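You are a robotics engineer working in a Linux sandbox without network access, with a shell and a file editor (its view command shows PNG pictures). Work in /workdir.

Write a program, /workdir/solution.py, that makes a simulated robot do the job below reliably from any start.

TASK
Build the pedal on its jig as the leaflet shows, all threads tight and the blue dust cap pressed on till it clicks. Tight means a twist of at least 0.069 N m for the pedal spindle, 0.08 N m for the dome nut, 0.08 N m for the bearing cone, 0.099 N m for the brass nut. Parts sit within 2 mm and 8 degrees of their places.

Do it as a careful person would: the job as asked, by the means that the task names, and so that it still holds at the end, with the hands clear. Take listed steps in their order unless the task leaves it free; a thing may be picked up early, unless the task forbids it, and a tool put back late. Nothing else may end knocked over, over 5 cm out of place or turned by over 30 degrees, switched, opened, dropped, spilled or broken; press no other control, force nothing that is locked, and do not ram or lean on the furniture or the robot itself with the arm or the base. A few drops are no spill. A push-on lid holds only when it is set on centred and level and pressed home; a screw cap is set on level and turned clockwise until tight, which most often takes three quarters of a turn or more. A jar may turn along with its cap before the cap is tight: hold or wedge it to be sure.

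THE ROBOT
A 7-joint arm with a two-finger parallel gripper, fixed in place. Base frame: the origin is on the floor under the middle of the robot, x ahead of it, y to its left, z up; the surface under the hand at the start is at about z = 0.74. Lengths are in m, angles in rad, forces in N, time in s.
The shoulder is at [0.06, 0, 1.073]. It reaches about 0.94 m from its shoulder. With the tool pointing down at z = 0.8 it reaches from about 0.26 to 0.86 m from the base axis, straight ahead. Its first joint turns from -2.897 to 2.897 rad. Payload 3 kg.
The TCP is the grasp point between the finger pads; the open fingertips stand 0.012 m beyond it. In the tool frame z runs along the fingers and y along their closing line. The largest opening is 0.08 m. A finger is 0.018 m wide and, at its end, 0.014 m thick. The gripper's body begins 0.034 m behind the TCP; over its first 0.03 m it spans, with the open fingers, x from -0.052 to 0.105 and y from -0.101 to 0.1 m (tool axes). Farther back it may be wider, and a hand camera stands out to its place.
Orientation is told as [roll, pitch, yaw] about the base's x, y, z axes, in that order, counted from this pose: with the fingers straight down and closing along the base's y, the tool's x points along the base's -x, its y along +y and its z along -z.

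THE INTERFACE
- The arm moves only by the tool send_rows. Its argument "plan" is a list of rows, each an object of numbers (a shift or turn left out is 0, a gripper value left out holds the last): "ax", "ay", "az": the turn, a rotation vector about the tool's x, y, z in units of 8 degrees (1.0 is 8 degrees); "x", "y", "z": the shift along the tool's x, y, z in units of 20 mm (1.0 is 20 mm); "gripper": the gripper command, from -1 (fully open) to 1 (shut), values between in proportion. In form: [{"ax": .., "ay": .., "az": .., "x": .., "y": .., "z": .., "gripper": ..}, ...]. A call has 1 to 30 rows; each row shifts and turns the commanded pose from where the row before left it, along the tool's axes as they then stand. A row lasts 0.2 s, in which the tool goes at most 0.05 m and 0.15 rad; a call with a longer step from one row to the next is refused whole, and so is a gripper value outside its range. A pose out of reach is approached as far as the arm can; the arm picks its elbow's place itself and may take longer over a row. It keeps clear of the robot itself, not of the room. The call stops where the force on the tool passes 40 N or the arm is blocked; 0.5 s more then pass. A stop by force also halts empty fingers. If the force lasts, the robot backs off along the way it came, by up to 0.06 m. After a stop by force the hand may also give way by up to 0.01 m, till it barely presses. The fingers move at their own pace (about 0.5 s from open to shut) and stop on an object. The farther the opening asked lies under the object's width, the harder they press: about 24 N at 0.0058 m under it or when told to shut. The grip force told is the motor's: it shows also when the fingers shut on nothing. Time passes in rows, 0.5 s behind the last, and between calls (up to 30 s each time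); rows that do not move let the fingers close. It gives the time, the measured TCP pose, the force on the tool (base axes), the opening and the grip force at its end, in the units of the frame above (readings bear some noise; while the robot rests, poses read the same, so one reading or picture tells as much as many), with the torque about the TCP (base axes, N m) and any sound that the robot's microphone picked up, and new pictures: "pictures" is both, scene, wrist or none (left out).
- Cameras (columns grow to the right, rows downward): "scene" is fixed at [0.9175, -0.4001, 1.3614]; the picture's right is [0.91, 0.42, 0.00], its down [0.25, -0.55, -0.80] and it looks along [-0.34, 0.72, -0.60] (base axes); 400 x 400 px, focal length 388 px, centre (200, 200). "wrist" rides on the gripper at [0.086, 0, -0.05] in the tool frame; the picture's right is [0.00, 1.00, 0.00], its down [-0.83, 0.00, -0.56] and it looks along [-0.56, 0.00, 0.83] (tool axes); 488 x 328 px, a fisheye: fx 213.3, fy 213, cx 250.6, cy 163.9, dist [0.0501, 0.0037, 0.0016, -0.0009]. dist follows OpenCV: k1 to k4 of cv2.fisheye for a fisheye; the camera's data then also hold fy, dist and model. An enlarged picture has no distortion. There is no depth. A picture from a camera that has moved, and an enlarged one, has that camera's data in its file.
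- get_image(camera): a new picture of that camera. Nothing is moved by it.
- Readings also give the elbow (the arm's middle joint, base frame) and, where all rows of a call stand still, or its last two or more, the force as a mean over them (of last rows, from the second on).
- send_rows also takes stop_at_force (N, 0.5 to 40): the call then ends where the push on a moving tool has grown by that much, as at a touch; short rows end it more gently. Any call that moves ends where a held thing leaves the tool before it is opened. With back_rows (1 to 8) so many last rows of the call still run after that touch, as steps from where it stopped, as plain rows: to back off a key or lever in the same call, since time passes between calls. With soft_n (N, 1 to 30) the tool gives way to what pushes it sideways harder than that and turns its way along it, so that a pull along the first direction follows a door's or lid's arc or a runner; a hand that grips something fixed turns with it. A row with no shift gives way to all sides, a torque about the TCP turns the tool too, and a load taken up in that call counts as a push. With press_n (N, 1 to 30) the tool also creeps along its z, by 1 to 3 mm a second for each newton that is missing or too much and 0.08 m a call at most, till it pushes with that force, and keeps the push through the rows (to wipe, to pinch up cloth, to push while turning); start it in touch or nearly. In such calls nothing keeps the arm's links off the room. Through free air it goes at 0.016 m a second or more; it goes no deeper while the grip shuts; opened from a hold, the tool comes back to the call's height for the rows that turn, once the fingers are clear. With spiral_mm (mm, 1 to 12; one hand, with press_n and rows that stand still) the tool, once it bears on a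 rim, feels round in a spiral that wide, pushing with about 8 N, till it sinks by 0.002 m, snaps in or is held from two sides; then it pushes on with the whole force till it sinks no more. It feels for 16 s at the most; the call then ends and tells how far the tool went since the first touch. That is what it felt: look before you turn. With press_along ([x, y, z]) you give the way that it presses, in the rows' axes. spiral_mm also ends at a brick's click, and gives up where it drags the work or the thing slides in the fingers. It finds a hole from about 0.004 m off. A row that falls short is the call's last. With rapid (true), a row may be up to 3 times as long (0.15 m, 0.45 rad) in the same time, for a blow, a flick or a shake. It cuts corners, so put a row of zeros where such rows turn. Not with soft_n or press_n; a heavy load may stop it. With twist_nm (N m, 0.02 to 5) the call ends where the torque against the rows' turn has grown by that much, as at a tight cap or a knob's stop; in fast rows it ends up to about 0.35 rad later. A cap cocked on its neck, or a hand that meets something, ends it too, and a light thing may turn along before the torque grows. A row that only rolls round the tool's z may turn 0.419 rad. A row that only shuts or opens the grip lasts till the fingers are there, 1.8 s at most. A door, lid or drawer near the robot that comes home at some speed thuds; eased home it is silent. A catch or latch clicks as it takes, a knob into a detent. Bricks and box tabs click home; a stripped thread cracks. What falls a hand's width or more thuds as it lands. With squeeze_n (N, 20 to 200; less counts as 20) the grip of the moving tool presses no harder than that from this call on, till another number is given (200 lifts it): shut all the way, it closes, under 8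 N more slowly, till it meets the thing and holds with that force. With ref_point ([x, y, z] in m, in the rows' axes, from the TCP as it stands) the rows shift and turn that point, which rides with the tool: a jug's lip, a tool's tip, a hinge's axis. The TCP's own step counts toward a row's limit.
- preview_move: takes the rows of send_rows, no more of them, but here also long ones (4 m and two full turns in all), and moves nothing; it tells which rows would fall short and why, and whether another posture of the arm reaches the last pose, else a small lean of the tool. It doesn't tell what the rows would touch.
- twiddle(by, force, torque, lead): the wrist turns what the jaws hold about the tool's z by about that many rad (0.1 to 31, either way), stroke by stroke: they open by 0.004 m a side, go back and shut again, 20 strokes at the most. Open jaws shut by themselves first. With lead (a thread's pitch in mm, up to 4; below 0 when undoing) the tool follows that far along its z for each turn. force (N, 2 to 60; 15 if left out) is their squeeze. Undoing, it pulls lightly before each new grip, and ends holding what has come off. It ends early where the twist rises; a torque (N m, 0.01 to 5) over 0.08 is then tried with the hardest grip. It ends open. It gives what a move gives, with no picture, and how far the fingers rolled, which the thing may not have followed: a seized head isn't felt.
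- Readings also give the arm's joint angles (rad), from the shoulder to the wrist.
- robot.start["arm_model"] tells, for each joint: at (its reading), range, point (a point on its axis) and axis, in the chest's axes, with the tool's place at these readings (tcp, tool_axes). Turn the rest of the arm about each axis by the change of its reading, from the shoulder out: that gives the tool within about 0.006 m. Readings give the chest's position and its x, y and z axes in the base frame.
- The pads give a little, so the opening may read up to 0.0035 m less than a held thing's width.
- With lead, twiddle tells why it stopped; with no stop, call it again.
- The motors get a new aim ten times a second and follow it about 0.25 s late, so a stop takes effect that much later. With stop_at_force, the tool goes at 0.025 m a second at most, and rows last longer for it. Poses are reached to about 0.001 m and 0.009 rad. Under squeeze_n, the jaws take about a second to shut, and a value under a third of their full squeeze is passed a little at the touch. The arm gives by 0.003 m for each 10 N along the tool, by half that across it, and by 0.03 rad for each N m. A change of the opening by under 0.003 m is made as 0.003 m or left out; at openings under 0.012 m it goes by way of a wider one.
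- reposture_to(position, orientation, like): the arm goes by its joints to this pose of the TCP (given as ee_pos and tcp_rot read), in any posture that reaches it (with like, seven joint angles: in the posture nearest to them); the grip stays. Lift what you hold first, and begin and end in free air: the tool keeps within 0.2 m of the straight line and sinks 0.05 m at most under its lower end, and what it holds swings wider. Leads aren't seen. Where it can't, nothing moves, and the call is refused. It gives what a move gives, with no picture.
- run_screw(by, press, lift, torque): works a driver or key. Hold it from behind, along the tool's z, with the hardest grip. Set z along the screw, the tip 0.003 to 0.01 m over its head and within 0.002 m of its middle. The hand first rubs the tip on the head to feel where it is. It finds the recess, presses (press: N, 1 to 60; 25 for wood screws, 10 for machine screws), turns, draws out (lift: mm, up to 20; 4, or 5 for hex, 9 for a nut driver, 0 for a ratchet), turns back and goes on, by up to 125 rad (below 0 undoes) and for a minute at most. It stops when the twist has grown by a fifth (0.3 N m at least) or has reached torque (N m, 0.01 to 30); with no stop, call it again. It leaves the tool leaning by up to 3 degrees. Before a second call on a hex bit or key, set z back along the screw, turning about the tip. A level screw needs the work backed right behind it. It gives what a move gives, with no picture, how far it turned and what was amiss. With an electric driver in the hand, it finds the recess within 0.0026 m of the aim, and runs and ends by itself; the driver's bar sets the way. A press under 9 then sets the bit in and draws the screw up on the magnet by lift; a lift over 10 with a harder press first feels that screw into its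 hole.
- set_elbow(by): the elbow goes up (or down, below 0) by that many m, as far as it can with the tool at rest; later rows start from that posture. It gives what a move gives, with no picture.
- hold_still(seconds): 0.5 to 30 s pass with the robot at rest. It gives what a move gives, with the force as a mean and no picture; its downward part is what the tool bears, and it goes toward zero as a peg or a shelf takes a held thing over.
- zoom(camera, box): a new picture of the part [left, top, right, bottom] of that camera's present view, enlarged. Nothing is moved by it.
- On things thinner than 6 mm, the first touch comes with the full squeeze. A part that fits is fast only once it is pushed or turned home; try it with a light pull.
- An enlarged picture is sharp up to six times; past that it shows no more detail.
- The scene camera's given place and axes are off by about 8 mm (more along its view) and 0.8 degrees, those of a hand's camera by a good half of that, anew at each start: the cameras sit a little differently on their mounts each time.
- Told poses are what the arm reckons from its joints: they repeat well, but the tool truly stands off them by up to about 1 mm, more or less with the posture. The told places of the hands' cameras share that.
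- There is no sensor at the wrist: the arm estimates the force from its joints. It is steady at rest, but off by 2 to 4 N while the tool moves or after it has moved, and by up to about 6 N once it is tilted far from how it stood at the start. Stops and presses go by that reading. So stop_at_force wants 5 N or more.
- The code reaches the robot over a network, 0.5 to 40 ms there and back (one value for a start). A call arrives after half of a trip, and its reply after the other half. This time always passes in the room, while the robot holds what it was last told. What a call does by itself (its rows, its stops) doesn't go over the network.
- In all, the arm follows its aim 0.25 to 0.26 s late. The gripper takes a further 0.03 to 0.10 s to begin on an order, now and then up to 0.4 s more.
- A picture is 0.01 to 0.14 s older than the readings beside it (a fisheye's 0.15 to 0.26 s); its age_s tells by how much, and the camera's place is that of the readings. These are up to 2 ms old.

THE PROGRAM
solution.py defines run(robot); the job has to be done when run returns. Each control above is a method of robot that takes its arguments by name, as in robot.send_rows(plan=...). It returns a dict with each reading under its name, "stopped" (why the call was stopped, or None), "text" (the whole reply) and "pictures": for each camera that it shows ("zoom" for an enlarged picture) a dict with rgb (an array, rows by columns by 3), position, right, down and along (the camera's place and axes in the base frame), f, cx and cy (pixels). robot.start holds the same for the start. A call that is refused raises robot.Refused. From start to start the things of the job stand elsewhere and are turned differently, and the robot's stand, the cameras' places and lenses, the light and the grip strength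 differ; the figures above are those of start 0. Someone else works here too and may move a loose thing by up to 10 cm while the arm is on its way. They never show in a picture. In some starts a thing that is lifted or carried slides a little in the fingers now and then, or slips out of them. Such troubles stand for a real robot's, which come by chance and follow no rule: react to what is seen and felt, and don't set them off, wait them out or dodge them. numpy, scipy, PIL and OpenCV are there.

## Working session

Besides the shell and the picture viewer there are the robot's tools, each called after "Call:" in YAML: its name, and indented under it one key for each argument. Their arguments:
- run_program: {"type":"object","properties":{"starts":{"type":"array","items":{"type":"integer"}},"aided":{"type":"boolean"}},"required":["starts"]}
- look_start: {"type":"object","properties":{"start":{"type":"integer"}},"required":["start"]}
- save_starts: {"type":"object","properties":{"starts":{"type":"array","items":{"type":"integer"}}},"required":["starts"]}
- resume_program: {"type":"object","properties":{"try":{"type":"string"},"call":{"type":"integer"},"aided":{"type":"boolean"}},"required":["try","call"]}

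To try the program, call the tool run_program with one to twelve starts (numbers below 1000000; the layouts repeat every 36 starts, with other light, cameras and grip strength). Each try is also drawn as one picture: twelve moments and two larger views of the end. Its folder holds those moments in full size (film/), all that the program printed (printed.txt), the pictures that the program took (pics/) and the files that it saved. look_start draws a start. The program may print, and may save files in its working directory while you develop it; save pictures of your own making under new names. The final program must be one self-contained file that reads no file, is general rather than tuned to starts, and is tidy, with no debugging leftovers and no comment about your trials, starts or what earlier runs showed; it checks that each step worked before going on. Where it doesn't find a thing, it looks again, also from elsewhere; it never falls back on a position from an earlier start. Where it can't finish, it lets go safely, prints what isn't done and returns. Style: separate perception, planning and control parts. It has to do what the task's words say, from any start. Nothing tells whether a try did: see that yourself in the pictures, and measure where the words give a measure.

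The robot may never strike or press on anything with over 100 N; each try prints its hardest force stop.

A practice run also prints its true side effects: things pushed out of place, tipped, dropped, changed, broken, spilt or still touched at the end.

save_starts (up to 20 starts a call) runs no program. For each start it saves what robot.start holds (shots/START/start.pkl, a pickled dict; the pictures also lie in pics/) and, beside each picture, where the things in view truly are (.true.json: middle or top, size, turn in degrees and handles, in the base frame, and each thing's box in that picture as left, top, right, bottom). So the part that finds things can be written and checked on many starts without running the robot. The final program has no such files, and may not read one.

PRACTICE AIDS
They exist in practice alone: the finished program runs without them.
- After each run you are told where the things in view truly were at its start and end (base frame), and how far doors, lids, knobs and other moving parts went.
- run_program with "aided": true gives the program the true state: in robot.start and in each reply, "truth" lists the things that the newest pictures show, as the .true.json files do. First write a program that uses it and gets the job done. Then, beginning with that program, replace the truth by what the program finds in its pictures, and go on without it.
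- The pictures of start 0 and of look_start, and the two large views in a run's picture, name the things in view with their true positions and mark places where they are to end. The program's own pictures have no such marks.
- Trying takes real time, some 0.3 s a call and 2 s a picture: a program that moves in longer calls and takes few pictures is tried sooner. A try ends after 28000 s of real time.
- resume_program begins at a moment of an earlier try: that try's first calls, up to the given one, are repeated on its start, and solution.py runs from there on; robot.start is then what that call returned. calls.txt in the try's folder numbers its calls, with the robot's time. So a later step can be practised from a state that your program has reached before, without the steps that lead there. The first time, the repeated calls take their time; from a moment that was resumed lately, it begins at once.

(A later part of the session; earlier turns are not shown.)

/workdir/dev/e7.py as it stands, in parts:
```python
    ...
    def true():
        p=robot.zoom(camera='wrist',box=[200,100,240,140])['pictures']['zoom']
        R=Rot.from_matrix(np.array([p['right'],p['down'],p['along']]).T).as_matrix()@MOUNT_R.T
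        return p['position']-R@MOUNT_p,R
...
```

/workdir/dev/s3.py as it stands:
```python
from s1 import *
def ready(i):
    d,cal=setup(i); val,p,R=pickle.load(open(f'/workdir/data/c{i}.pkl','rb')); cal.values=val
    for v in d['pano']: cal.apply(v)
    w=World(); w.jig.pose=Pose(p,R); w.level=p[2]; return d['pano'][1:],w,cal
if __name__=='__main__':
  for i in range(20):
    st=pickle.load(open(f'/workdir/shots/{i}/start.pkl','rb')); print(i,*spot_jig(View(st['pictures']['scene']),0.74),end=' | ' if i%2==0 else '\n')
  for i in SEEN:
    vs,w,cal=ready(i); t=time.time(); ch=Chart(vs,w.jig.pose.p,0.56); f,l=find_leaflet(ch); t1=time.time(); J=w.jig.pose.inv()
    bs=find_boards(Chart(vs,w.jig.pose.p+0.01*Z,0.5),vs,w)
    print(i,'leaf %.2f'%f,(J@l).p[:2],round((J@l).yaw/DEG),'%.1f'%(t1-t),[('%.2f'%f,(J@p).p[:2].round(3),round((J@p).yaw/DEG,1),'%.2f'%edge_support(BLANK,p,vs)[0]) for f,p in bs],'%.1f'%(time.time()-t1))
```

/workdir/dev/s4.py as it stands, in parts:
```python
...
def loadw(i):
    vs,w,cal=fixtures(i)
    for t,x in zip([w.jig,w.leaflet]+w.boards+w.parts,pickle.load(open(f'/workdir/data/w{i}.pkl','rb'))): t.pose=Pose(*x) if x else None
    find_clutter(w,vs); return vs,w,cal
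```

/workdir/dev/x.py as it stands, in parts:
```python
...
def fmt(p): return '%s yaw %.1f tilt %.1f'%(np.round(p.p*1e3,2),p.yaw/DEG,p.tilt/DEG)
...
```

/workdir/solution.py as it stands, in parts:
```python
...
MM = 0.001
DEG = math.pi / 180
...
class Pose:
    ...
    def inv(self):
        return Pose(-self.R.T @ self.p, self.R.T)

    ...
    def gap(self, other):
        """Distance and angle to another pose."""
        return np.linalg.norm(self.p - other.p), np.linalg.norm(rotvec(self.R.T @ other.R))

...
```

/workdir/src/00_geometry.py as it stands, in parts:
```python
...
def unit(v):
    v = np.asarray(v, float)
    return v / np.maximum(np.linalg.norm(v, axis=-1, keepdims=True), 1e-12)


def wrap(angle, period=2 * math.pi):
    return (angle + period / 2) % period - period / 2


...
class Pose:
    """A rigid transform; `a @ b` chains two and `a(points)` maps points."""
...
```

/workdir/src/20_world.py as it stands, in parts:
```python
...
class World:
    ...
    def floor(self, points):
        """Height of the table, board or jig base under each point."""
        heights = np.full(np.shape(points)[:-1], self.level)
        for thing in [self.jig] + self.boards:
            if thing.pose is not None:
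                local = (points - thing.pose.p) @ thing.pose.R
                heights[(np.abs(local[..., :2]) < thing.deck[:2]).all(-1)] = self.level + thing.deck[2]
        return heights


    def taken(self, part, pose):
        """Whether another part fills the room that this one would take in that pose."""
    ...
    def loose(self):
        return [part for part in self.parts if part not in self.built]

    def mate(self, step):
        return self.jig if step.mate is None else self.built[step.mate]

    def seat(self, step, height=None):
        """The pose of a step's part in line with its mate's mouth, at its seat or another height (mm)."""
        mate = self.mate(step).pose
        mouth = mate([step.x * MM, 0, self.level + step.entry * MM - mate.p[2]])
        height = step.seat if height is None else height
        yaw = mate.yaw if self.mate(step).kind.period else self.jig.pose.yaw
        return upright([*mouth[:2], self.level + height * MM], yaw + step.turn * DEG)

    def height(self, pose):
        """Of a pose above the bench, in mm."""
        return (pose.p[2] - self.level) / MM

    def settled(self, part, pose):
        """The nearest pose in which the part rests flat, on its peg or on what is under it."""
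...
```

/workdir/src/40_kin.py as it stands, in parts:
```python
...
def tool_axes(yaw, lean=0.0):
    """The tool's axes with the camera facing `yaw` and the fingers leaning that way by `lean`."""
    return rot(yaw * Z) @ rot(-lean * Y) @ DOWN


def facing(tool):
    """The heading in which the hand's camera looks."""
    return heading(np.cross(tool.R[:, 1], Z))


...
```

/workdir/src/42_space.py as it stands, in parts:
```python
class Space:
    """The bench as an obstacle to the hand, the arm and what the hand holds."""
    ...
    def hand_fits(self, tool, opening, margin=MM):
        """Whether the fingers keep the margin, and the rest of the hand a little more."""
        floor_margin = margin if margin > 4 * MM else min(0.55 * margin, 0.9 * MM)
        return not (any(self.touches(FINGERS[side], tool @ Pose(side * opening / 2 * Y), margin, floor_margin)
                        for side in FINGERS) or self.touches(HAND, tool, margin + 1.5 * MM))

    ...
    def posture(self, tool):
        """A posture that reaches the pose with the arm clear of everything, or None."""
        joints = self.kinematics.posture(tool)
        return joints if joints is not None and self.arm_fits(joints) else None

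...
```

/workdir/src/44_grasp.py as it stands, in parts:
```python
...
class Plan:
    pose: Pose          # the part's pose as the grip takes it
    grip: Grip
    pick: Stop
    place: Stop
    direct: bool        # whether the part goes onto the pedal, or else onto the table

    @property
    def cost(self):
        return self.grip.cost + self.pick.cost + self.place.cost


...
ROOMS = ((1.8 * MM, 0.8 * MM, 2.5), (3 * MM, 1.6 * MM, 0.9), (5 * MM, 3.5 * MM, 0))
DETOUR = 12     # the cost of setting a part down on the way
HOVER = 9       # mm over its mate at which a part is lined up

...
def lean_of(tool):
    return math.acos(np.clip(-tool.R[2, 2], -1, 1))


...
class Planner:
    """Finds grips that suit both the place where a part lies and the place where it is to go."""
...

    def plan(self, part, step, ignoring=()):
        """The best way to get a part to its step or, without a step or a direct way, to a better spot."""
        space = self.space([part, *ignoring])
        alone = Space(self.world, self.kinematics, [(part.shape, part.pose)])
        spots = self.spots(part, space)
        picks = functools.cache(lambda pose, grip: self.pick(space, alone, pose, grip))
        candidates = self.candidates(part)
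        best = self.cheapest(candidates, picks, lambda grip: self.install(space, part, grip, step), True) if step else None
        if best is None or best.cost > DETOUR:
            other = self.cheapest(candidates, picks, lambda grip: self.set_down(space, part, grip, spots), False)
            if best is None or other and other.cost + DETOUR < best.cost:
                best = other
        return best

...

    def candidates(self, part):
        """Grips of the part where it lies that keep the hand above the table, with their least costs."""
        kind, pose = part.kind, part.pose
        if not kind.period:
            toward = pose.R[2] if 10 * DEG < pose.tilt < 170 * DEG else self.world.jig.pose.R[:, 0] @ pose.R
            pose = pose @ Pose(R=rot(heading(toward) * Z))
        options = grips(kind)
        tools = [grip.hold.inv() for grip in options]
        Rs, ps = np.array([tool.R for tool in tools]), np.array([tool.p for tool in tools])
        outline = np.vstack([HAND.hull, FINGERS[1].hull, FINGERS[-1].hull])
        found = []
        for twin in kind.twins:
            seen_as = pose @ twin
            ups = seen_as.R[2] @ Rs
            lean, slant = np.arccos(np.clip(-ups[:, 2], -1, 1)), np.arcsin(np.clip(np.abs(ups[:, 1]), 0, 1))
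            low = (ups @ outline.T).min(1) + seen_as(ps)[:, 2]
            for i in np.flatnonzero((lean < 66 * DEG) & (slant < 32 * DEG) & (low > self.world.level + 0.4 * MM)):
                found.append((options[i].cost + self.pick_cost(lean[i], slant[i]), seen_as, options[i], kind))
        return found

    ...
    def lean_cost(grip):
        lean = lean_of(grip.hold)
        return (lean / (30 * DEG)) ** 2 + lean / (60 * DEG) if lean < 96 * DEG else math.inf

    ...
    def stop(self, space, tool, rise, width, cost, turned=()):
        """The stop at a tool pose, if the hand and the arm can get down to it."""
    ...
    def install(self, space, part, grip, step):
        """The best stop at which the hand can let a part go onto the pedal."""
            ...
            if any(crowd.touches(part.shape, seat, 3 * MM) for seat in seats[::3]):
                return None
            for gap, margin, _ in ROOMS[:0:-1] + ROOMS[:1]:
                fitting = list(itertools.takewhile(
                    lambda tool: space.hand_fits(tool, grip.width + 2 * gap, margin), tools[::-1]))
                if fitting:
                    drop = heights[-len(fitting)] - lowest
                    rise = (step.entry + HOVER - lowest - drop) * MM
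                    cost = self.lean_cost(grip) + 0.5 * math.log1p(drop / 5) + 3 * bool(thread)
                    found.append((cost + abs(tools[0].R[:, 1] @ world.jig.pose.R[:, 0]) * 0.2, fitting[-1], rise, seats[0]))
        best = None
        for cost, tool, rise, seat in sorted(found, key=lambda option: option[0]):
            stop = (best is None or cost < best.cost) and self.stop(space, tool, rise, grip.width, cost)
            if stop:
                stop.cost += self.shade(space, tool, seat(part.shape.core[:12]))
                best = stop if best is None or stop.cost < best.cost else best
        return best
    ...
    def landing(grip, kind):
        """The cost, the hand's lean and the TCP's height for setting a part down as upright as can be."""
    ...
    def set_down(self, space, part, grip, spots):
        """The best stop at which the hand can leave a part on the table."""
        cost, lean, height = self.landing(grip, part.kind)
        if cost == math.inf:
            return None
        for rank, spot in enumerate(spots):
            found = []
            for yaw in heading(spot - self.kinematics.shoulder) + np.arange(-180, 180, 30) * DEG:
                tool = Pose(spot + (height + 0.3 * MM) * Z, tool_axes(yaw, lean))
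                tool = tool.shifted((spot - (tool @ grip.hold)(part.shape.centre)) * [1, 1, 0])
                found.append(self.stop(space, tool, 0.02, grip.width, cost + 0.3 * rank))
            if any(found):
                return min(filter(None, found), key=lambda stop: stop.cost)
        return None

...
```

View /workdir/m.png

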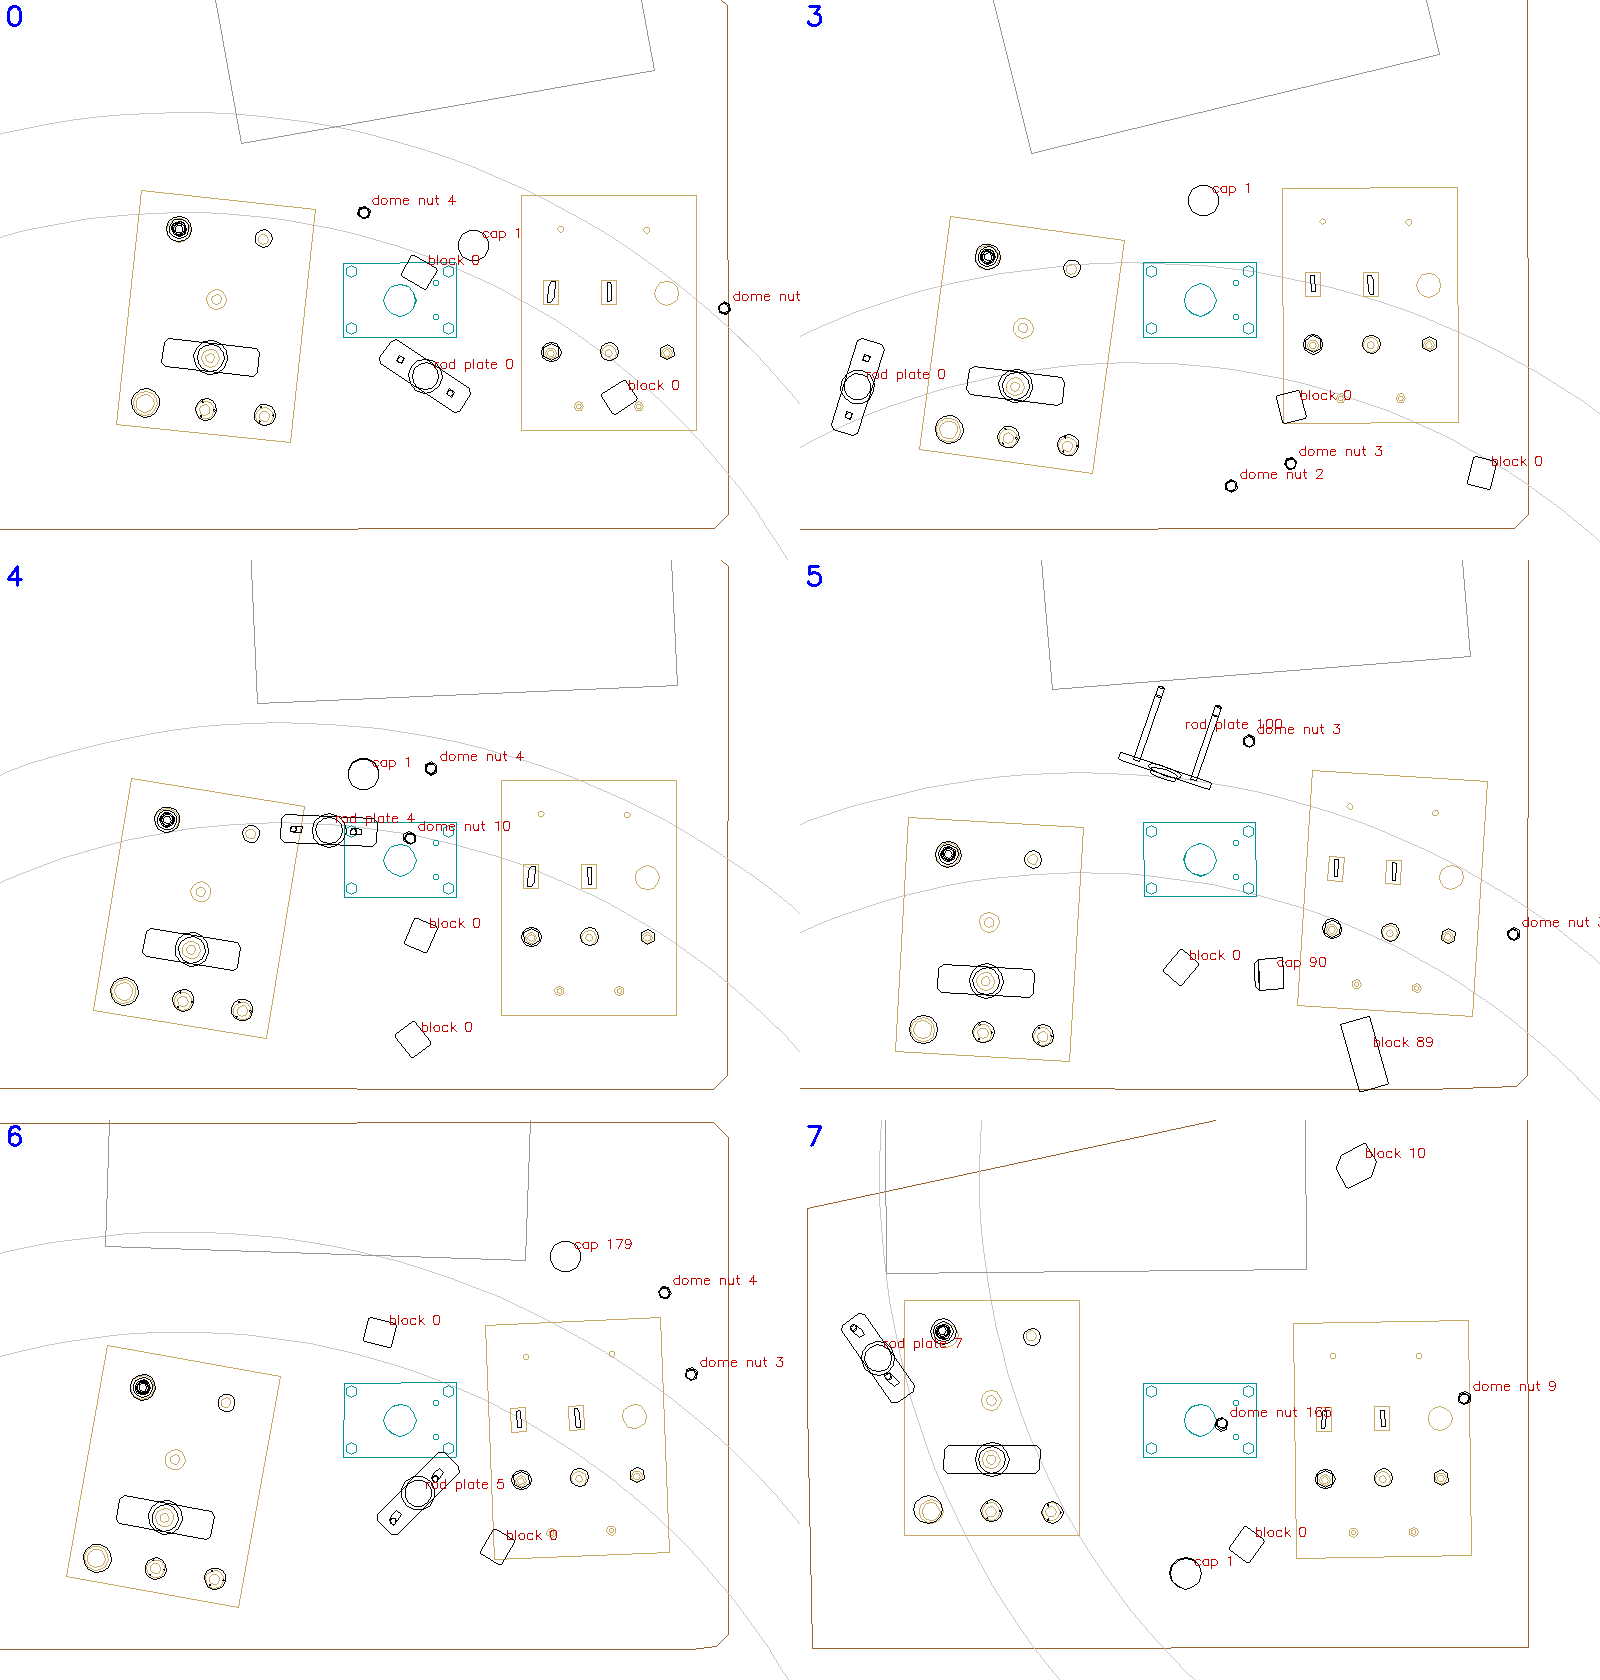

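```bash
cd /workdir/dev; cat > m2.py <<'E'
import json,numpy as np
for i in range(20):
    T=json.load(open(f'/workdir/shots/{i}/pics/000_scene.true.json'))['things']
    out=[]
    for t in T:
        if 'centre' not in t: continue
        c=np.array(t['centre']); r=np.hypot(c[0]-0.06,c[1]); n=t['name']
        if n in('dome nut','rubber block','rod plate','blue dust cap') or r>0.8:
            if r>0.8 or t.get('tilt',0)>15: out.append('%s r%.3f t%d'%(n,r,t.get('tilt',0)))
    print(i,len(T),'; '.join(out))
E
python3 m2.py; python3 -c "
import json;print(json.load(open('/workdir/shots/6/pics/000_scene.true.json'))['things'][0])"
```

```text
0 16 dome nut r0.810 t0
1 16 rubber block r0.573 t90
2 16 
3 13 amber reflector r0.814 t0; pedal spindle r0.818 t0; blue dust cap r0.864 t0
4 16 
5 14 rod plate r0.840 t100; rubber block r0.590 t90; blue dust cap r0.626 t90
6 16 dome nut r0.832 t0; blue dust cap r0.865 t180
7 16 red seal ring r0.821 t0; rod plate r0.829 t7
8 16 rod plate r0.591 t100; amber reflector r0.821 t0; brass nut r0.813 t0; blue dust cap r0.656 t180
9 16 rubber block r0.468 t90
10 16 rod plate r0.581 t93; rubber block r0.834 t0
11 14 blue dust cap r0.740 t23
12 14 
13 16 rubber block r0.759 t90; rubber block r0.800 t0
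14 16 
15 16 blue dust cap r0.836 t0
16 16 rubber block r0.800 t0; dome nut r0.586 t90
17 16 
18 15 
19 16 
{'name': 'red seal ring', 'centre': [0.335, 0.396, 0.766], 'size': [0.028, 0.028, 0.005], 'yaw': -55.0, 'tilt': 0, 'foot_top_z': [0.764, 0.769], 'box': [59, 203, 71, 213]}
```

```bash
cd /workdir/dev; cat > m3.py <<'E'
from s4 import *
for i in (6,):
    vs,w,cal=loadw(i); k=cal.kinematics
    for p in w.parts:
        if p.name in('dome nut','cap'): print(p.name,p.centre,np.hypot(*(p.centre-k.shoulder)[:2]),k.shoulder)
    for lean in range(0,70,10):
        for sgn in (1,-1):
            rs=[r for r in np.arange(0.75,0.96,0.005) if k.posture(Pose([0.06+r*0.7071,r*0.7071,0.752],tool_axes(math.pi/4+(sgn<0)*math.pi,sgn*lean*DEG))) is not None]
            print(lean*sgn,max(rs) if rs else None,end='; ')
    print(k.limits)
E
python3 m3.py; python3 - <<'E'
import json
for i in (6,):
    for f in ('scene','wrist'):
        print([ (t['name'],t['centre']) for t in json.load(open(f'/workdir/shots/{i}/pics/000_{f}.true.json'))['things'] if t['name']=='dome nut'])
E
```

```text
cap [0.879 0.278 0.753] 0.864644690363644 [0.06  0.    1.073]
dome nut [0.924 0.182 0.745] 0.8825324660615108 [0.06  0.    1.073]
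dome nut [0.885 0.105 0.745] 0.8313033931358329 [0.06  0.    1.073]
0 0.795; 0 0.795; 10 0.8250000000000001; -10 0.8250000000000001; 20 0.8500000000000001; -20 0.8500000000000001; 30 0.8700000000000001; -30 0.8700000000000001; 40 0.8850000000000001; -40 0.8850000000000001; 50 0.8850000000000001; -50 0.8850000000000001; 60 0.8750000000000001; -60 0.8750000000000001; [[-2.862  2.862]
 [-1.728  1.728]
 [-2.862  2.862]
 [ 0.105  3.037]
 [-2.862  2.862]
 [-0.576  3.124]
 [-3.648  2.077]]
[('dome nut', [0.885, 0.105, 0.746])]
[('dome nut', [0.885, 0.105, 0.746])]
```

```bash
cd /workdir/dev; cat > m3.py <<'E'
from s4 import *
vs,w,cal=loadw(6); k=cal.kinematics; pl=Planner(w,k)
p=[p for p in w.parts if p.name=='dome nut'][0]; p.pose=w.settled(p,p.pose)
C=pl.candidates(p); print(len(C))
def over(t):
    f=t.p-0.207*t.R[:,2]-k.shoulder; a=f@t.R[:,2]
    return math.hypot(a,math.sqrt(max(f@f-a*a,0))-0.088)
L=sorted((over(pose@g.hold.inv()),lean_of(pose@g.hold.inv())/DEG,tuple(np.round(g.hold(g.contact)*1e3)),g.width,pl.landing(g,kind)[0]) for c,pose,g,kind in C)
for l in L[:12]: print(l)
E
python3 m3.py
```

```text
600
(0.7087150876147765, 50.000000000000014, (np.float64(-5.0), np.float64(0.0), np.float64(10.0)), 0.011, np.float64(2.777777777777778))
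(0.7094497681661962, 45.000000000000014, (np.float64(-5.0), np.float64(0.0), np.float64(10.0)), 0.011, np.float64(2.25))
(0.709620445580635, 40.00000000000002, (np.float64(-0.0), np.float64(0.0), np.float64(10.0)), 0.011, np.float64(2.111111111111121))
(0.7110077160709408, 50.000000000000014, (np.float64(-5.0), np.float64(0.0), np.float64(10.0)), 0.0127, np.float64(2.777777777777778))
(0.7110232425822063, 50.000000000000014, (np.float64(-4.0), np.float64(0.0), np.float64(8.0)), 0.011, np.float64(2.777777777777778))
(0.7115288119345226, 45.000000000000014, (np.float64(-4.0), np.float64(0.0), np.float64(8.0)), 0.011, np.float64(2.25))
(0.7124530626110664, 40.00000000000002, (np.float64(-5.0), np.float64(0.0), np.float64(10.0)), 0.011, np.float64(1.777777905843825))
(0.7139728659446762, 45.000000000000014, (np.float64(-5.0), np.float64(0.0), np.float64(10.0)), 0.0127, np.float64(2.25))
(0.7142757612600267, 40.00000000000002, (np.float64(-4.0), np.float64(0.0), np.float64(7.0)), 0.011, np.float64(1.777777905843825))
(0.7144171287586059, 35.00000000000002, (np.float64(0.0), np.float64(0.0), np.float64(10.0)), 0.011, np.float64(1.3611112391771583))
(0.715855219549493, 45.000000000000014, (np.float64(-4.0), np.float64(0.0), np.float64(7.0)), 0.0127, np.float64(2.5277777777777874))
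(0.7167768843241794, 50.000000000000014, (np.float64(-5.0), np.float64(0.0), np.float64(10.0)), 0.0127, np.float64(2.777777777777778))
```

```bash
cd /workdir; python3 - <<'E'
import re
s=open('src/44_grasp.py').read()
a=s.index("    def plan(self, part, step, ignoring=()):"); b=s.index("    def candidates(self, part):")
s=s[:a]+'''    def fitting(self, part, step, limit=HARD, ignoring=()):
        """The best way to take a part straight to its step, or None."""
        space = self.space([part, *ignoring])
        return self.cheapest(space, part, self.lean_cost, lambda grip: self.install(space, part, grip, step), limit)

    def transfer(self, part, ignoring=()):
        """The best way to take a part to a roomy spot and leave it there more upright, or None."""
        space = self.space([part, *ignoring])
        spots = self.spots(part, space)
        return self.cheapest(space, part, lambda grip: self.landing(grip, part.kind)[0],
                             lambda grip: self.set_down(space, part, grip, spots), 60)

    def obstacle(self, part, step=None):
        """Another loose part without which this one could be moved, or fitted with ease; or None."""
        near = self.world.seat(step).p if step else part.centre
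        others = [other for other in self.world.loose() if other is not part and other.pose is not None
                  and np.linalg.norm((other.centre - near)[:2]) < 0.16 and not self.world.on_peg(other)]
        for other in sorted(others, key=lambda other: np.linalg.norm(other.centre - near)):
            if self.fitting(part, step, EASY, [other]) if step else self.transfer(part, [other]):
                return other
        return None

    def awkward(self):
        """Rehearses the steps to come. Gives the stray parts that would be hard to take or in the way."""
        world = copy.copy(self.world)
        world.parts = [part if part in world.built else copy.copy(part) for part in world.parts]
        world.built = list(world.built)
        real, rehearsal, found = dict(zip(world.parts, self.world.parts)), Planner(world, self.kinematics), []
        for step in STEPS[len(world.built):]:
            part = world.part_for(step)
            if part.pose is not None and not world.on_peg(part) and not rehearsal.fitting(part, step, EASY):
                found.append(rehearsal.obstacle(part, step) or part)
                found[-1].pose = None
            part.pose = world.seat(step)
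            world.built.append(part)
        return [real[part] for part in found]

    def cheapest(self, space, part, least_cost, place, limit):
        """The best plan that costs less than the limit. `place` gives the stop where a grip ends."""
        alone = Space(self.world, self.kinematics, [(part.shape, part.pose)])
        place, best, patience = functools.cache(place), None, 20
        options = [(cost + least_cost(grip), pose, grip) for cost, pose, grip in self.candidates(part)]
        for bound, pose, grip in sorted(options, key=lambda option: option[0]):
            if bound > limit or patience == 0:
                break
            pick = self.pick(space, alone, pose, grip)
            if pick and place(grip):
                plan, patience = Plan(pose, grip, pick, place(grip)), patience - 1
                if plan.cost < limit:
                    best, limit = plan, plan.cost
        return best

'''+s[b:]
s=s.replace("seen_as, options[i], kind))","seen_as, options[i]))")
s=s.replace("    direct: bool        # whether the part goes onto the pedal, or else onto the table\n","")
s=s.replace("DETOUR = 12     # the cost of setting a part down on the way\n","EASY, HARD = 6, 18  # costs of plans: up to the first no detour is sought, from the second on none is tried\n")
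s=s.replace("HOVER = 9       # mm","HOVER = 9           # mm")
s=s.replace("return (lean / (30 * DEG)) ** 2 + lean / (60 * DEG) if lean < 96 * DEG else math.inf","return (lean / (25 * DEG)) ** 2 + lean / (30 * DEG) + 0.4 * (lean > DEG) if lean < 96 * DEG else math.inf")
s=s.replace("0.5 * math.log1p(drop / 5)","1.2 * drop / (step.release - lowest)")
s=s.replace("""                found.append(self.stop(space, tool, 0.02, grip.width, cost + 0.3 * rank))
""","""                away = (tool @ grip.hold).R[:, 2] @ unit((spot - self.kinematics.shoulder) * [1, 1, 0])
                found.append(self.stop(space, tool, 0.02, grip.width, cost + 0.3 * rank + 1.5 * (1 + away) * lies))
""")
s=s.replace("""        for rank, spot in enumerate(spots):
""","""        lies = not part.kind.reversible and (tool_axes(0, lean) @ grip.hold.R)[2, 2] < 0.7
        for rank, spot in enumerate(spots):
""")
open('src/44_grasp.py','w').write(s)
s=open('src/20_world.py').read()
s=s.replace('''        return heights


''','''        return heights

''')
s=s.replace('''    def mate(self, step):''','''    def part_for(self, step):
        return min((part for part in self.loose() if part.name == step.part), key=lambda part: part.pose is None)

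    def on_peg(self, part):
        board, place = part.home
        return np.linalg.norm(board.pose(place + part.shape.centre) - part.centre) < 8 * MM

    def mate(self, step):''')
open('src/20_world.py','w').write(s)
E
cat > dev/p1.py <<'E'
from s4 import *
import sys
def desc(w,p):
    if p is None: return 'NONE'
    g=p.grip; f=lambda t:'f%d l%d'%(wrap(facing(t)-w.jig.pose.yaw)/DEG,np.sign(-t.R[2,0])*lean_of(t)/DEG)
    return 'c%.1f w%.0f pad%s pick %s o%.0f > %s z%.0f o%.0f'%(p.cost,g.width*1e3,np.round(g.hold(g.contact)[::2]*1e3).astype(int),f(p.pick.tool),p.pick.opening*1e3,f(p.place.tool),w.height(p.place.tool@g.hold),p.place.opening*1e3)
def move(w,pl,part):
    t=time.time(); p=pl.transfer(part); print('   T',part.name,'tilt %d'%(part.pose.tilt/DEG),desc(w,p),'%.1fs'%(time.time()-t))
    if p: part.pose=w.settled(part,p.place.tool@p.grip.hold)
    return p
if __name__=='__main__':
 for i in list(map(int,sys.argv[2:])) or SEEN:
    vs,w,cal=loadw(i); pl=Planner(w,cal.kinematics); print('==',i); T=time.time()
    for p in w.parts:
        s=w.settled(p,p.pose)
        if s.gap(p.pose)[1]<(20 if p.shape.radius<0.02 else 6 if p.name=='cup plate' else 3)*DEG: p.pose=s
    for r in range(4):
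        t=time.time(); A=pl.awkward(); print('  awkward',[p.name for p in A],'%.1fs'%(time.time()-t))
        if not [p for p in A if move(w,pl,p)]: break
    for k,st in enumerate(STEPS):
        part=w.part_for(st)
        for n in range(3):
            t=time.time(); p=pl.fitting(part,st,EASY); t=time.time()-t
            if p is None or p.cost>float(sys.argv[1]) or t>2: print('  ',k,st.part,'tilt %d'%(part.pose.tilt/DEG),desc(w,p),'%.1fs'%t)
            if p or not move(w,pl,part): break
        part.pose=w.seat(st); w.built.append(part)
    print('   total %.0f s'%(time.time()-T))
E
cd dev; export OMP_NUM_THREADS=1 OPENBLAS_NUM_THREADS=1; timeout 560 python3 p1.py 4 0 3 4 5 6 7 > /tmp/pa.txt 2>&1 & timeout 560 python3 p1.py 4 1 8 9 10 11 13 > /tmp/pb.txt 2>&1; wait; cat /tmp/pa.txt /tmp/pb.txt
```

```text
== 0
  awkward ['block', 'dome nut', 'dome nut'] 11.5s
   T block tilt 0 c0.5 w25 pad[0 4] pick f-30 l0 o35 > f98 l0 z0 o35 3.3s
   T dome nut tilt 0 c2.1 w11 pad[0 8] pick f-140 l-4 o17 > f158 l-4 z0 o21 0.4s
   T dome nut tilt 0 c0.4 w11 pad[0 8] pick f72 l0 o21 > f159 l0 z0 o21 0.1s
  awkward [] 4.5s
   16 cap tilt 0 c2.0 w31 pad[0 4] pick f-180 l10 o41 > f-180 l10 z139 o41 3.7s
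   total 29 s
== 3
  awkward ['cap'] 1.6s
   T cap tilt 0 c2.3 w31 pad[0 4] pick f-104 l-25 o41 > f147 l-25 z0 o41 3.2s
  awkward [] 1.4s
   0 spindle tilt 0 c5.0 w11 pad[0 4] pick f104 l5 o21 > f-180 l4 z41 o21 0.6s
   total 14 s
== 4
  awkward ['dome nut', 'dome nut'] 10.2s
   T dome nut tilt 0 c2.9 w13 pad[0 8] pick f58 l0 o19 > f83 l0 z0 o23 0.3s
   T dome nut tilt 0 NONE 0.4s
  awkward ['dome nut'] 7.1s
   T dome nut tilt 0 NONE 0.2s
   11 dome nut tilt 0 NONE 0.2s
   T dome nut tilt 0 NONE 0.3s
   16 cap tilt 0 c2.1 w31 pad[0 4] pick f-45 l5 o41 > f-180 l4 z139 o41 6.0s
   total 30 s
== 5
  awkward ['rod plate', 'block', 'dome nut', 'cap'] 0.8s
   T rod plate tilt 100 c19.1 w66 pad[0 8] pick f71 l9 o76 > f-96 l10 z18 o76 1.3s
   T block tilt 90 c7.1 w29 pad[0 4] pick f-74 l-45 o39 > f-127 l45 z0 o39 1.2s
   T dome nut tilt 0 c4.8 w11 pad[ 0 11] pick f-87 l-19 o21 > f131 l-19 z0 o21 0.4s
   T cap tilt 90 c16.6 w31 pad[0 4] pick f-176 l10 o41 > f163 l10 z16 o41 7.4s
  awkward ['rod plate', 'cap'] 1.5s
   T rod plate tilt 100 c17.0 w66 pad[0 8] pick f83 l0 o76 > f83 l0 z18 o76 0.5s
   T cap tilt 90 c11.2 w31 pad[0 8] pick f-16 l15 o35 > f-52 l-55 z6 o41 0.5s
  awkward ['rod plate'] 1.6s
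   T rod plate tilt 100 c17.0 w66 pad[0 8] pick f83 l0 o76 > f83 l0 z18 o76 0.5s
  awkward ['rod plate'] 1.8s
   T rod plate tilt 100 c17.0 w66 pad[0 8] pick f83 l0 o76 > f83 l0 z18 o76 0.6s
   3 rod plate tilt 100 NONE 0.0s
   T rod plate tilt 100 c17.0 w66 pad[0 8] pick f83 l0 o76 > f83 l0 z18 o76 0.5s
   3 rod plate tilt 100 NONE 0.0s
   T rod plate tilt 100 c17.0 w66 pad[0 8] pick f83 l0 o76 > f83 l0 z18 o76 0.5s
   3 rod plate tilt 100 NONE 0.0s
   T rod plate tilt 100 c17.0 w66 pad[0 8] pick f83 l0 o76 > f83 l0 z18 o76 0.5s
   total 26 s
== 6
  awkward ['dome nut', 'dome nut', 'cap'] 2.7s
   T dome nut tilt 0 NONE 0.0s
   T dome nut tilt 0 c4.1 w11 pad[ 0 11] pick f-160 l-14 o21 > f136 l-15 z0 o21 0.6s
   T cap tilt 179 c23.9 w31 pad[0 8] pick f-75 l-45 o41 > f137 l30 z21 o41 4.0s
  awkward ['dome nut', 'cap'] 2.5s
   T dome nut tilt 0 NONE 0.0s
   T cap tilt 90 c9.8 w31 pad[-4  8] pick f137 l-40 o37 > f137 l30 z6 o37 0.1s
  awkward ['dome nut'] 3.3s
   T dome nut tilt 0 NONE 0.1s
   6 block tilt 0 c5.5 w25 pad[4 8] pick f166 l-30 o35 > f-180 l-29 z67 o35 1.9s
   10 dome nut tilt 0 NONE 0.0s
   T dome nut tilt 0 c8.0 w11 pad[-5 10] pick f-127 l-35 o21 > f-174 l-35 z0 o21 0.1s
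   total 22 s
== 7
  awkward ['dome nut'] 2.3s
   T dome nut tilt 180 NONE 0.6s
   1 seal tilt 0 c5.6 w28 pad[0 8] pick f0 l-10 o38 > f180 l-10 z125 o38 1.1s
   6 block tilt 10 c4.6 w25 pad[0 8] pick f-150 l18 o35 > f0 l25 z67 o35 0.6s
   10 dome nut tilt 180 NONE 0.0s
   T dome nut tilt 180 NONE 0.3s
   total 10 s
== 1
  awkward ['block'] 1.7s
   T block tilt 90 c7.6 w25 pad[4 8] pick f90 l30 o35 > f176 l-54 z2 o35 1.4s
  awkward [] 1.6s
   total 12 s
== 8
  awkward ['rod plate', 'dome nut', 'cap'] 2.5s
   T rod plate tilt 100 c20.3 w66 pad[4 8] pick f70 l25 o72 > f68 l25 z18 o76 1.0s
   T dome nut tilt 0 c4.1 w11 pad[-4  8] pick f-115 l-4 o15 > f135 l-5 z0 o21 0.4s
   T cap tilt 179 c25.2 w31 pad[0 8] pick f-104 l20 o41 > f-109 l-55 z21 o41 5.2s
  awkward ['rod plate', 'cap'] 1.9s
   T rod plate tilt 100 c17.0 w66 pad[0 8] pick f68 l0 o76 > f68 l0 z18 o76 0.2s
   T cap tilt 90 c12.4 w31 pad[4 7] pick f-109 l24 o41 > f-109 l-50 z6 o37 6.7s
  awkward ['rod plate'] 2.3s
   T rod plate tilt 100 c17.0 w66 pad[0 8] pick f68 l0 o76 > f68 l0 z18 o76 0.2s
  awkward ['rod plate'] 2.2s
   T rod plate tilt 100 c17.0 w66 pad[0 8] pick f68 l0 o76 > f68 l0 z18 o76 0.2s
   3 rod plate tilt 100 NONE 0.0s
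   T rod plate tilt 100 c17.0 w66 pad[0 8] pick f68 l0 o76 > f68 l0 z18 o76 0.2s
   3 rod plate tilt 100 NONE 0.0s
   T rod plate tilt 100 c17.0 w66 pad[0 8] pick f68 l0 o76 > f68 l0 z18 o76 0.2s
   3 rod plate tilt 100 NONE 0.0s
   T rod plate tilt 100 c17.0 w66 pad[0 8] pick f68 l0 o76 > f68 l0 z18 o76 0.2s
   8 reflector tilt 0 c4.8 w16 pad[0 4] pick f-178 l-10 o26 > f-180 l-10 z97 o26 0.9s
   15 brass nut tilt 0 NONE 1.9s
   T brass nut tilt 0 c2.9 w13 pad[0 8] pick f-149 l-9 o23 > f122 l-4 z1 o23 2.8s
   total 35 s
== 9
  awkward ['block', 'dome nut'] 1.5s
   T block tilt 90 c16.2 w29 pad[0 8] pick f86 l6 o39 > f79 l0 z12 o39 2.3s
   T dome nut tilt 0 c2.7 w13 pad[0 8] pick f109 l0 o19 > f115 l0 z0 o23 0.7s
  awkward ['block'] 1.5s
   T block tilt 90 c15.6 w29 pad[0 4] pick f79 l0 o39 > f79 l0 z12 o39 0.2s
  awkward ['block'] 1.3s
   T block tilt 90 c15.6 w29 pad[0 4] pick f79 l0 o39 > f79 l0 z12 o39 0.2s
  awkward ['block'] 1.2s
   T block tilt 90 c15.6 w29 pad[0 4] pick f79 l0 o39 > f79 l0 z12 o39 0.2s
   6 block tilt 90 NONE 0.0s
   T block tilt 90 c16.7 w29 pad[0 4] pick f79 l-4 o39 > f75 l-4 z12 o39 0.7s
   6 block tilt 90 NONE 0.0s
   T block tilt 90 c15.6 w29 pad[0 4] pick f75 l0 o39 > f75 l0 z12 o39 2.1s
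   6 block tilt 90 NONE 0.0s
   T block tilt 90 c15.6 w29 pad[0 4] pick f75 l0 o39 > f75 l0 z12 o39 2.0s
   total 20 s
== 10
  awkward ['rod plate'] 3.4s
   T rod plate tilt 93 c12.4 w66 pad[-5 10] pick f-135 l-38 o69 > f139 l54 z0 o76 0.4s
  awkward [] 3.6s
   5 block tilt 0 c5.3 w25 pad[0 4] pick f3 l30 o35 > f-180 l29 z67 o35 0.9s
   16 cap tilt 0 c5.9 w31 pad[0 8] pick f-120 l-29 o41 > f-180 l-29 z140 o41 1.1s
   total 16 s
== 11
  awkward ['dome nut'] 9.3s
   T dome nut tilt 0 c3.7 w11 pad[4 8] pick f-75 l0 o17 > f112 l0 z0 o21 0.8s
  awkward [] 9.8s
   16 cap tilt 22 c3.4 w31 pad[0 4] pick f-161 l6 o41 > f-180 l25 z140 o41 7.4s
   total 35 s
== 13
  awkward ['block', 'cap'] 7.4s
   T block tilt 90 c17.7 w29 pad[0 8] pick f-8 l-10 o39 > f78 l-10 z12 o39 1.5s
   T cap tilt 0 c0.0 w31 pad[0 4] pick f149 l0 o41 > f147 l0 z0 o41 3.5s
  awkward ['block'] 2.6s
   T block tilt 90 c16.7 w29 pad[0 4] pick f78 l-5 o39 > f78 l-4 z12 o39 0.2s
  awkward ['block'] 2.8s
   T block tilt 90 c16.7 w29 pad[0 4] pick f78 l-4 o39 > f78 l-4 z12 o39 0.2s
  awkward ['block'] 2.7s
   T block tilt 90 c16.7 w29 pad[0 4] pick f78 l-4 o39 > f78 l-4 z12 o39 0.2s
   5 block tilt 90 NONE 0.0s
   T block tilt 90 c8.8 w29 pad[4 8] pick f-101 l-30 o39 > f112 l54 z1 o39 1.3s
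   total 29 s
```

```bash
cd /workdir/dev; cat > m3.py <<'E'
from p1 import *
for i,name,idx in ((8,'rod plate',0),(9,'block',1)):
  vs,w,cal=loadw(i); k=cal.kinematics; pl=Planner(w,k)
  p=[p for p in w.parts if p.name==name][idx]; p.pose=w.settled(p,p.pose)
  move(w,pl,p); move(w,pl,p); print(fmt(p.pose) if 0 else '', w.jig.pose.inv()(p.centre), p.pose.R[:,2]@w.jig.pose.R)
  space=pl.space([p]); alone=Space(w,k,[(p.shape,p.pose)])
  C=sorted([(c+pl.landing(g,p.kind)[0],n,pose,g) for n,(c,pose,g) in enumerate(pl.candidates(p))],key=lambda x:x[0])
  for c,n,pose,g in C[:12]:
    tool=pose@g.hold.inv(); 
    print('%.1f'%c,np.round(g.contact*1e3),np.round(g.hold(g.contact)*1e3),'lean %d f %d'%(np.sign(-tool.R[2,0])*lean_of(tool)/DEG,wrap(facing(tool)-w.jig.pose.yaw)/DEG),np.round(pl.landing(g,p.kind),2),space.hand_fits(tool,g.width+3.6*MM,0.8*MM),alone.hand_fits(tool,g.width+1.4*MM,0.4*MM),k.posture(tool) is not None,space.posture(tool) is not None,pl.pick(space,alone,pose,g) is not None)
E
python3 m3.py
```

```text
   T rod plate tilt 100 c20.3 w66 pad[4 8] pick f70 l25 o72 > f68 l25 z18 o76 1.0s
   T rod plate tilt 100 c17.0 w66 pad[0 8] pick f68 l0 o76 > f68 l0 z18 o76 0.3s
 [-0.06  -0.14   0.011] [-0.364 -0.914 -0.18 ]
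7.3 [ 0.  0. 68.] [-4.  0.  8.] lean -45 f -111 [3.36 0.96 0.07] False True False False False
7.3 [ 0.  0. 68.] [-4.  0.  8.] lean -50 f -111 [2.78 0.87 0.07] False True False False False
7.5 [ 0.  0. 50.] [0. 0. 8.] lean -50 f -111 [3.   0.79 0.06] False True False False False
7.5 [ 0.  0. 68.] [-4.  0.  8.] lean -40 f -111 [4.11 0.96 0.07] False True False False False
8.0 [ 0.  0. 50.] [-4.  0.  7.] lean -55 f -111 [2.25 0.79 0.05] False False False False False
8.1 [ 0.  0. 50.] [-4.  0.  8.] lean -50 f -111 [3.   0.79 0.05] False True False False False
9.4 [ 0.  0. 68.] [ 0.  0. 11.] lean -45 f -111 [3.36 0.96 0.07] False True False False False
9.6 [ 0.  0. 68.] [ 0.  0. 11.] lean -40 f -111 [4.11 0.96 0.07] True True False False False
10.1 [ 0.  0. 50.] [ 0.  0. 11.] lean -45 f -111 [3.53 0.87 0.06] False True False False False
10.2 [ 0.  0. 50.] [ 0.  0. 11.] lean -50 f -111 [3.   0.79 0.06] False True False False False
10.4 [ 0.  0. 68.] [-5.  0. 10.] lean -45 f -111 [3.36 0.96 0.07] False True False False False
10.4 [ 0.  0. 68.] [-5.  0. 10.] lean -50 f -111 [2.78 0.87 0.07] False True False False False
   T block tilt 90 c10.0 w29 pad[4 8] pick f86 l30 o35 > f-32 l-54 z1 o39 2.0s
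   T block tilt 0 c0.1 w25 pad[0 4] pick f57 l0 o35 > f139 l0 z0 o35 2.4s
 [0.02  0.12  0.035] [-0.  0.  1.]
0.0 [ 3.  0. 60.] [0. 0. 4.] lean 0 f -40 [0.   0.   0.06] True True True True True
0.0 [ 3.  0. 60.] [0. 0. 4.] lean 0 f 139 [0.   0.   0.06] True True True True True
0.1 [ 3.  0. 60.] [0. 0. 4.] lean 5 f -40 [0.03 0.09 0.06] True True True True True
0.1 [ 3.  0. 60.] [0. 0. 4.] lean -5 f 139 [ 0.03 -0.09  0.06] True True True True True
0.1 [ 3.  0. 60.] [0. 0. 4.] lean -5 f -40 [ 0.03 -0.09  0.06] True True True True True
0.1 [ 3.  0. 60.] [0. 0. 4.] lean 5 f 139 [0.03 0.09 0.06] True True True True True
0.3 [ 3.  0. 60.] [0. 0. 8.] lean 0 f -40 [0.   0.   0.07] True True True True True
0.3 [ 3.  0. 60.] [0. 0. 8.] lean 0 f 139 [0.   0.   0.07] True True True True True
0.4 [ 3.  0. 60.] [0. 0. 4.] lean 10 f -40 [0.11 0.17 0.06] True True True True True
0.4 [ 3.  0. 60.] [-0.  0.  4.] lean -10 f 139 [ 0.11 -0.17  0.06] True True True True True
0.4 [ 3.  0. 60.] [0. 0. 4.] lean -10 f -40 [ 0.11 -0.17  0.06] True True True True True
0.4 [ 3.  0. 60.] [0. 0. 4.] lean 10 f 139 [0.11 0.17 0.06] True True True True True
```

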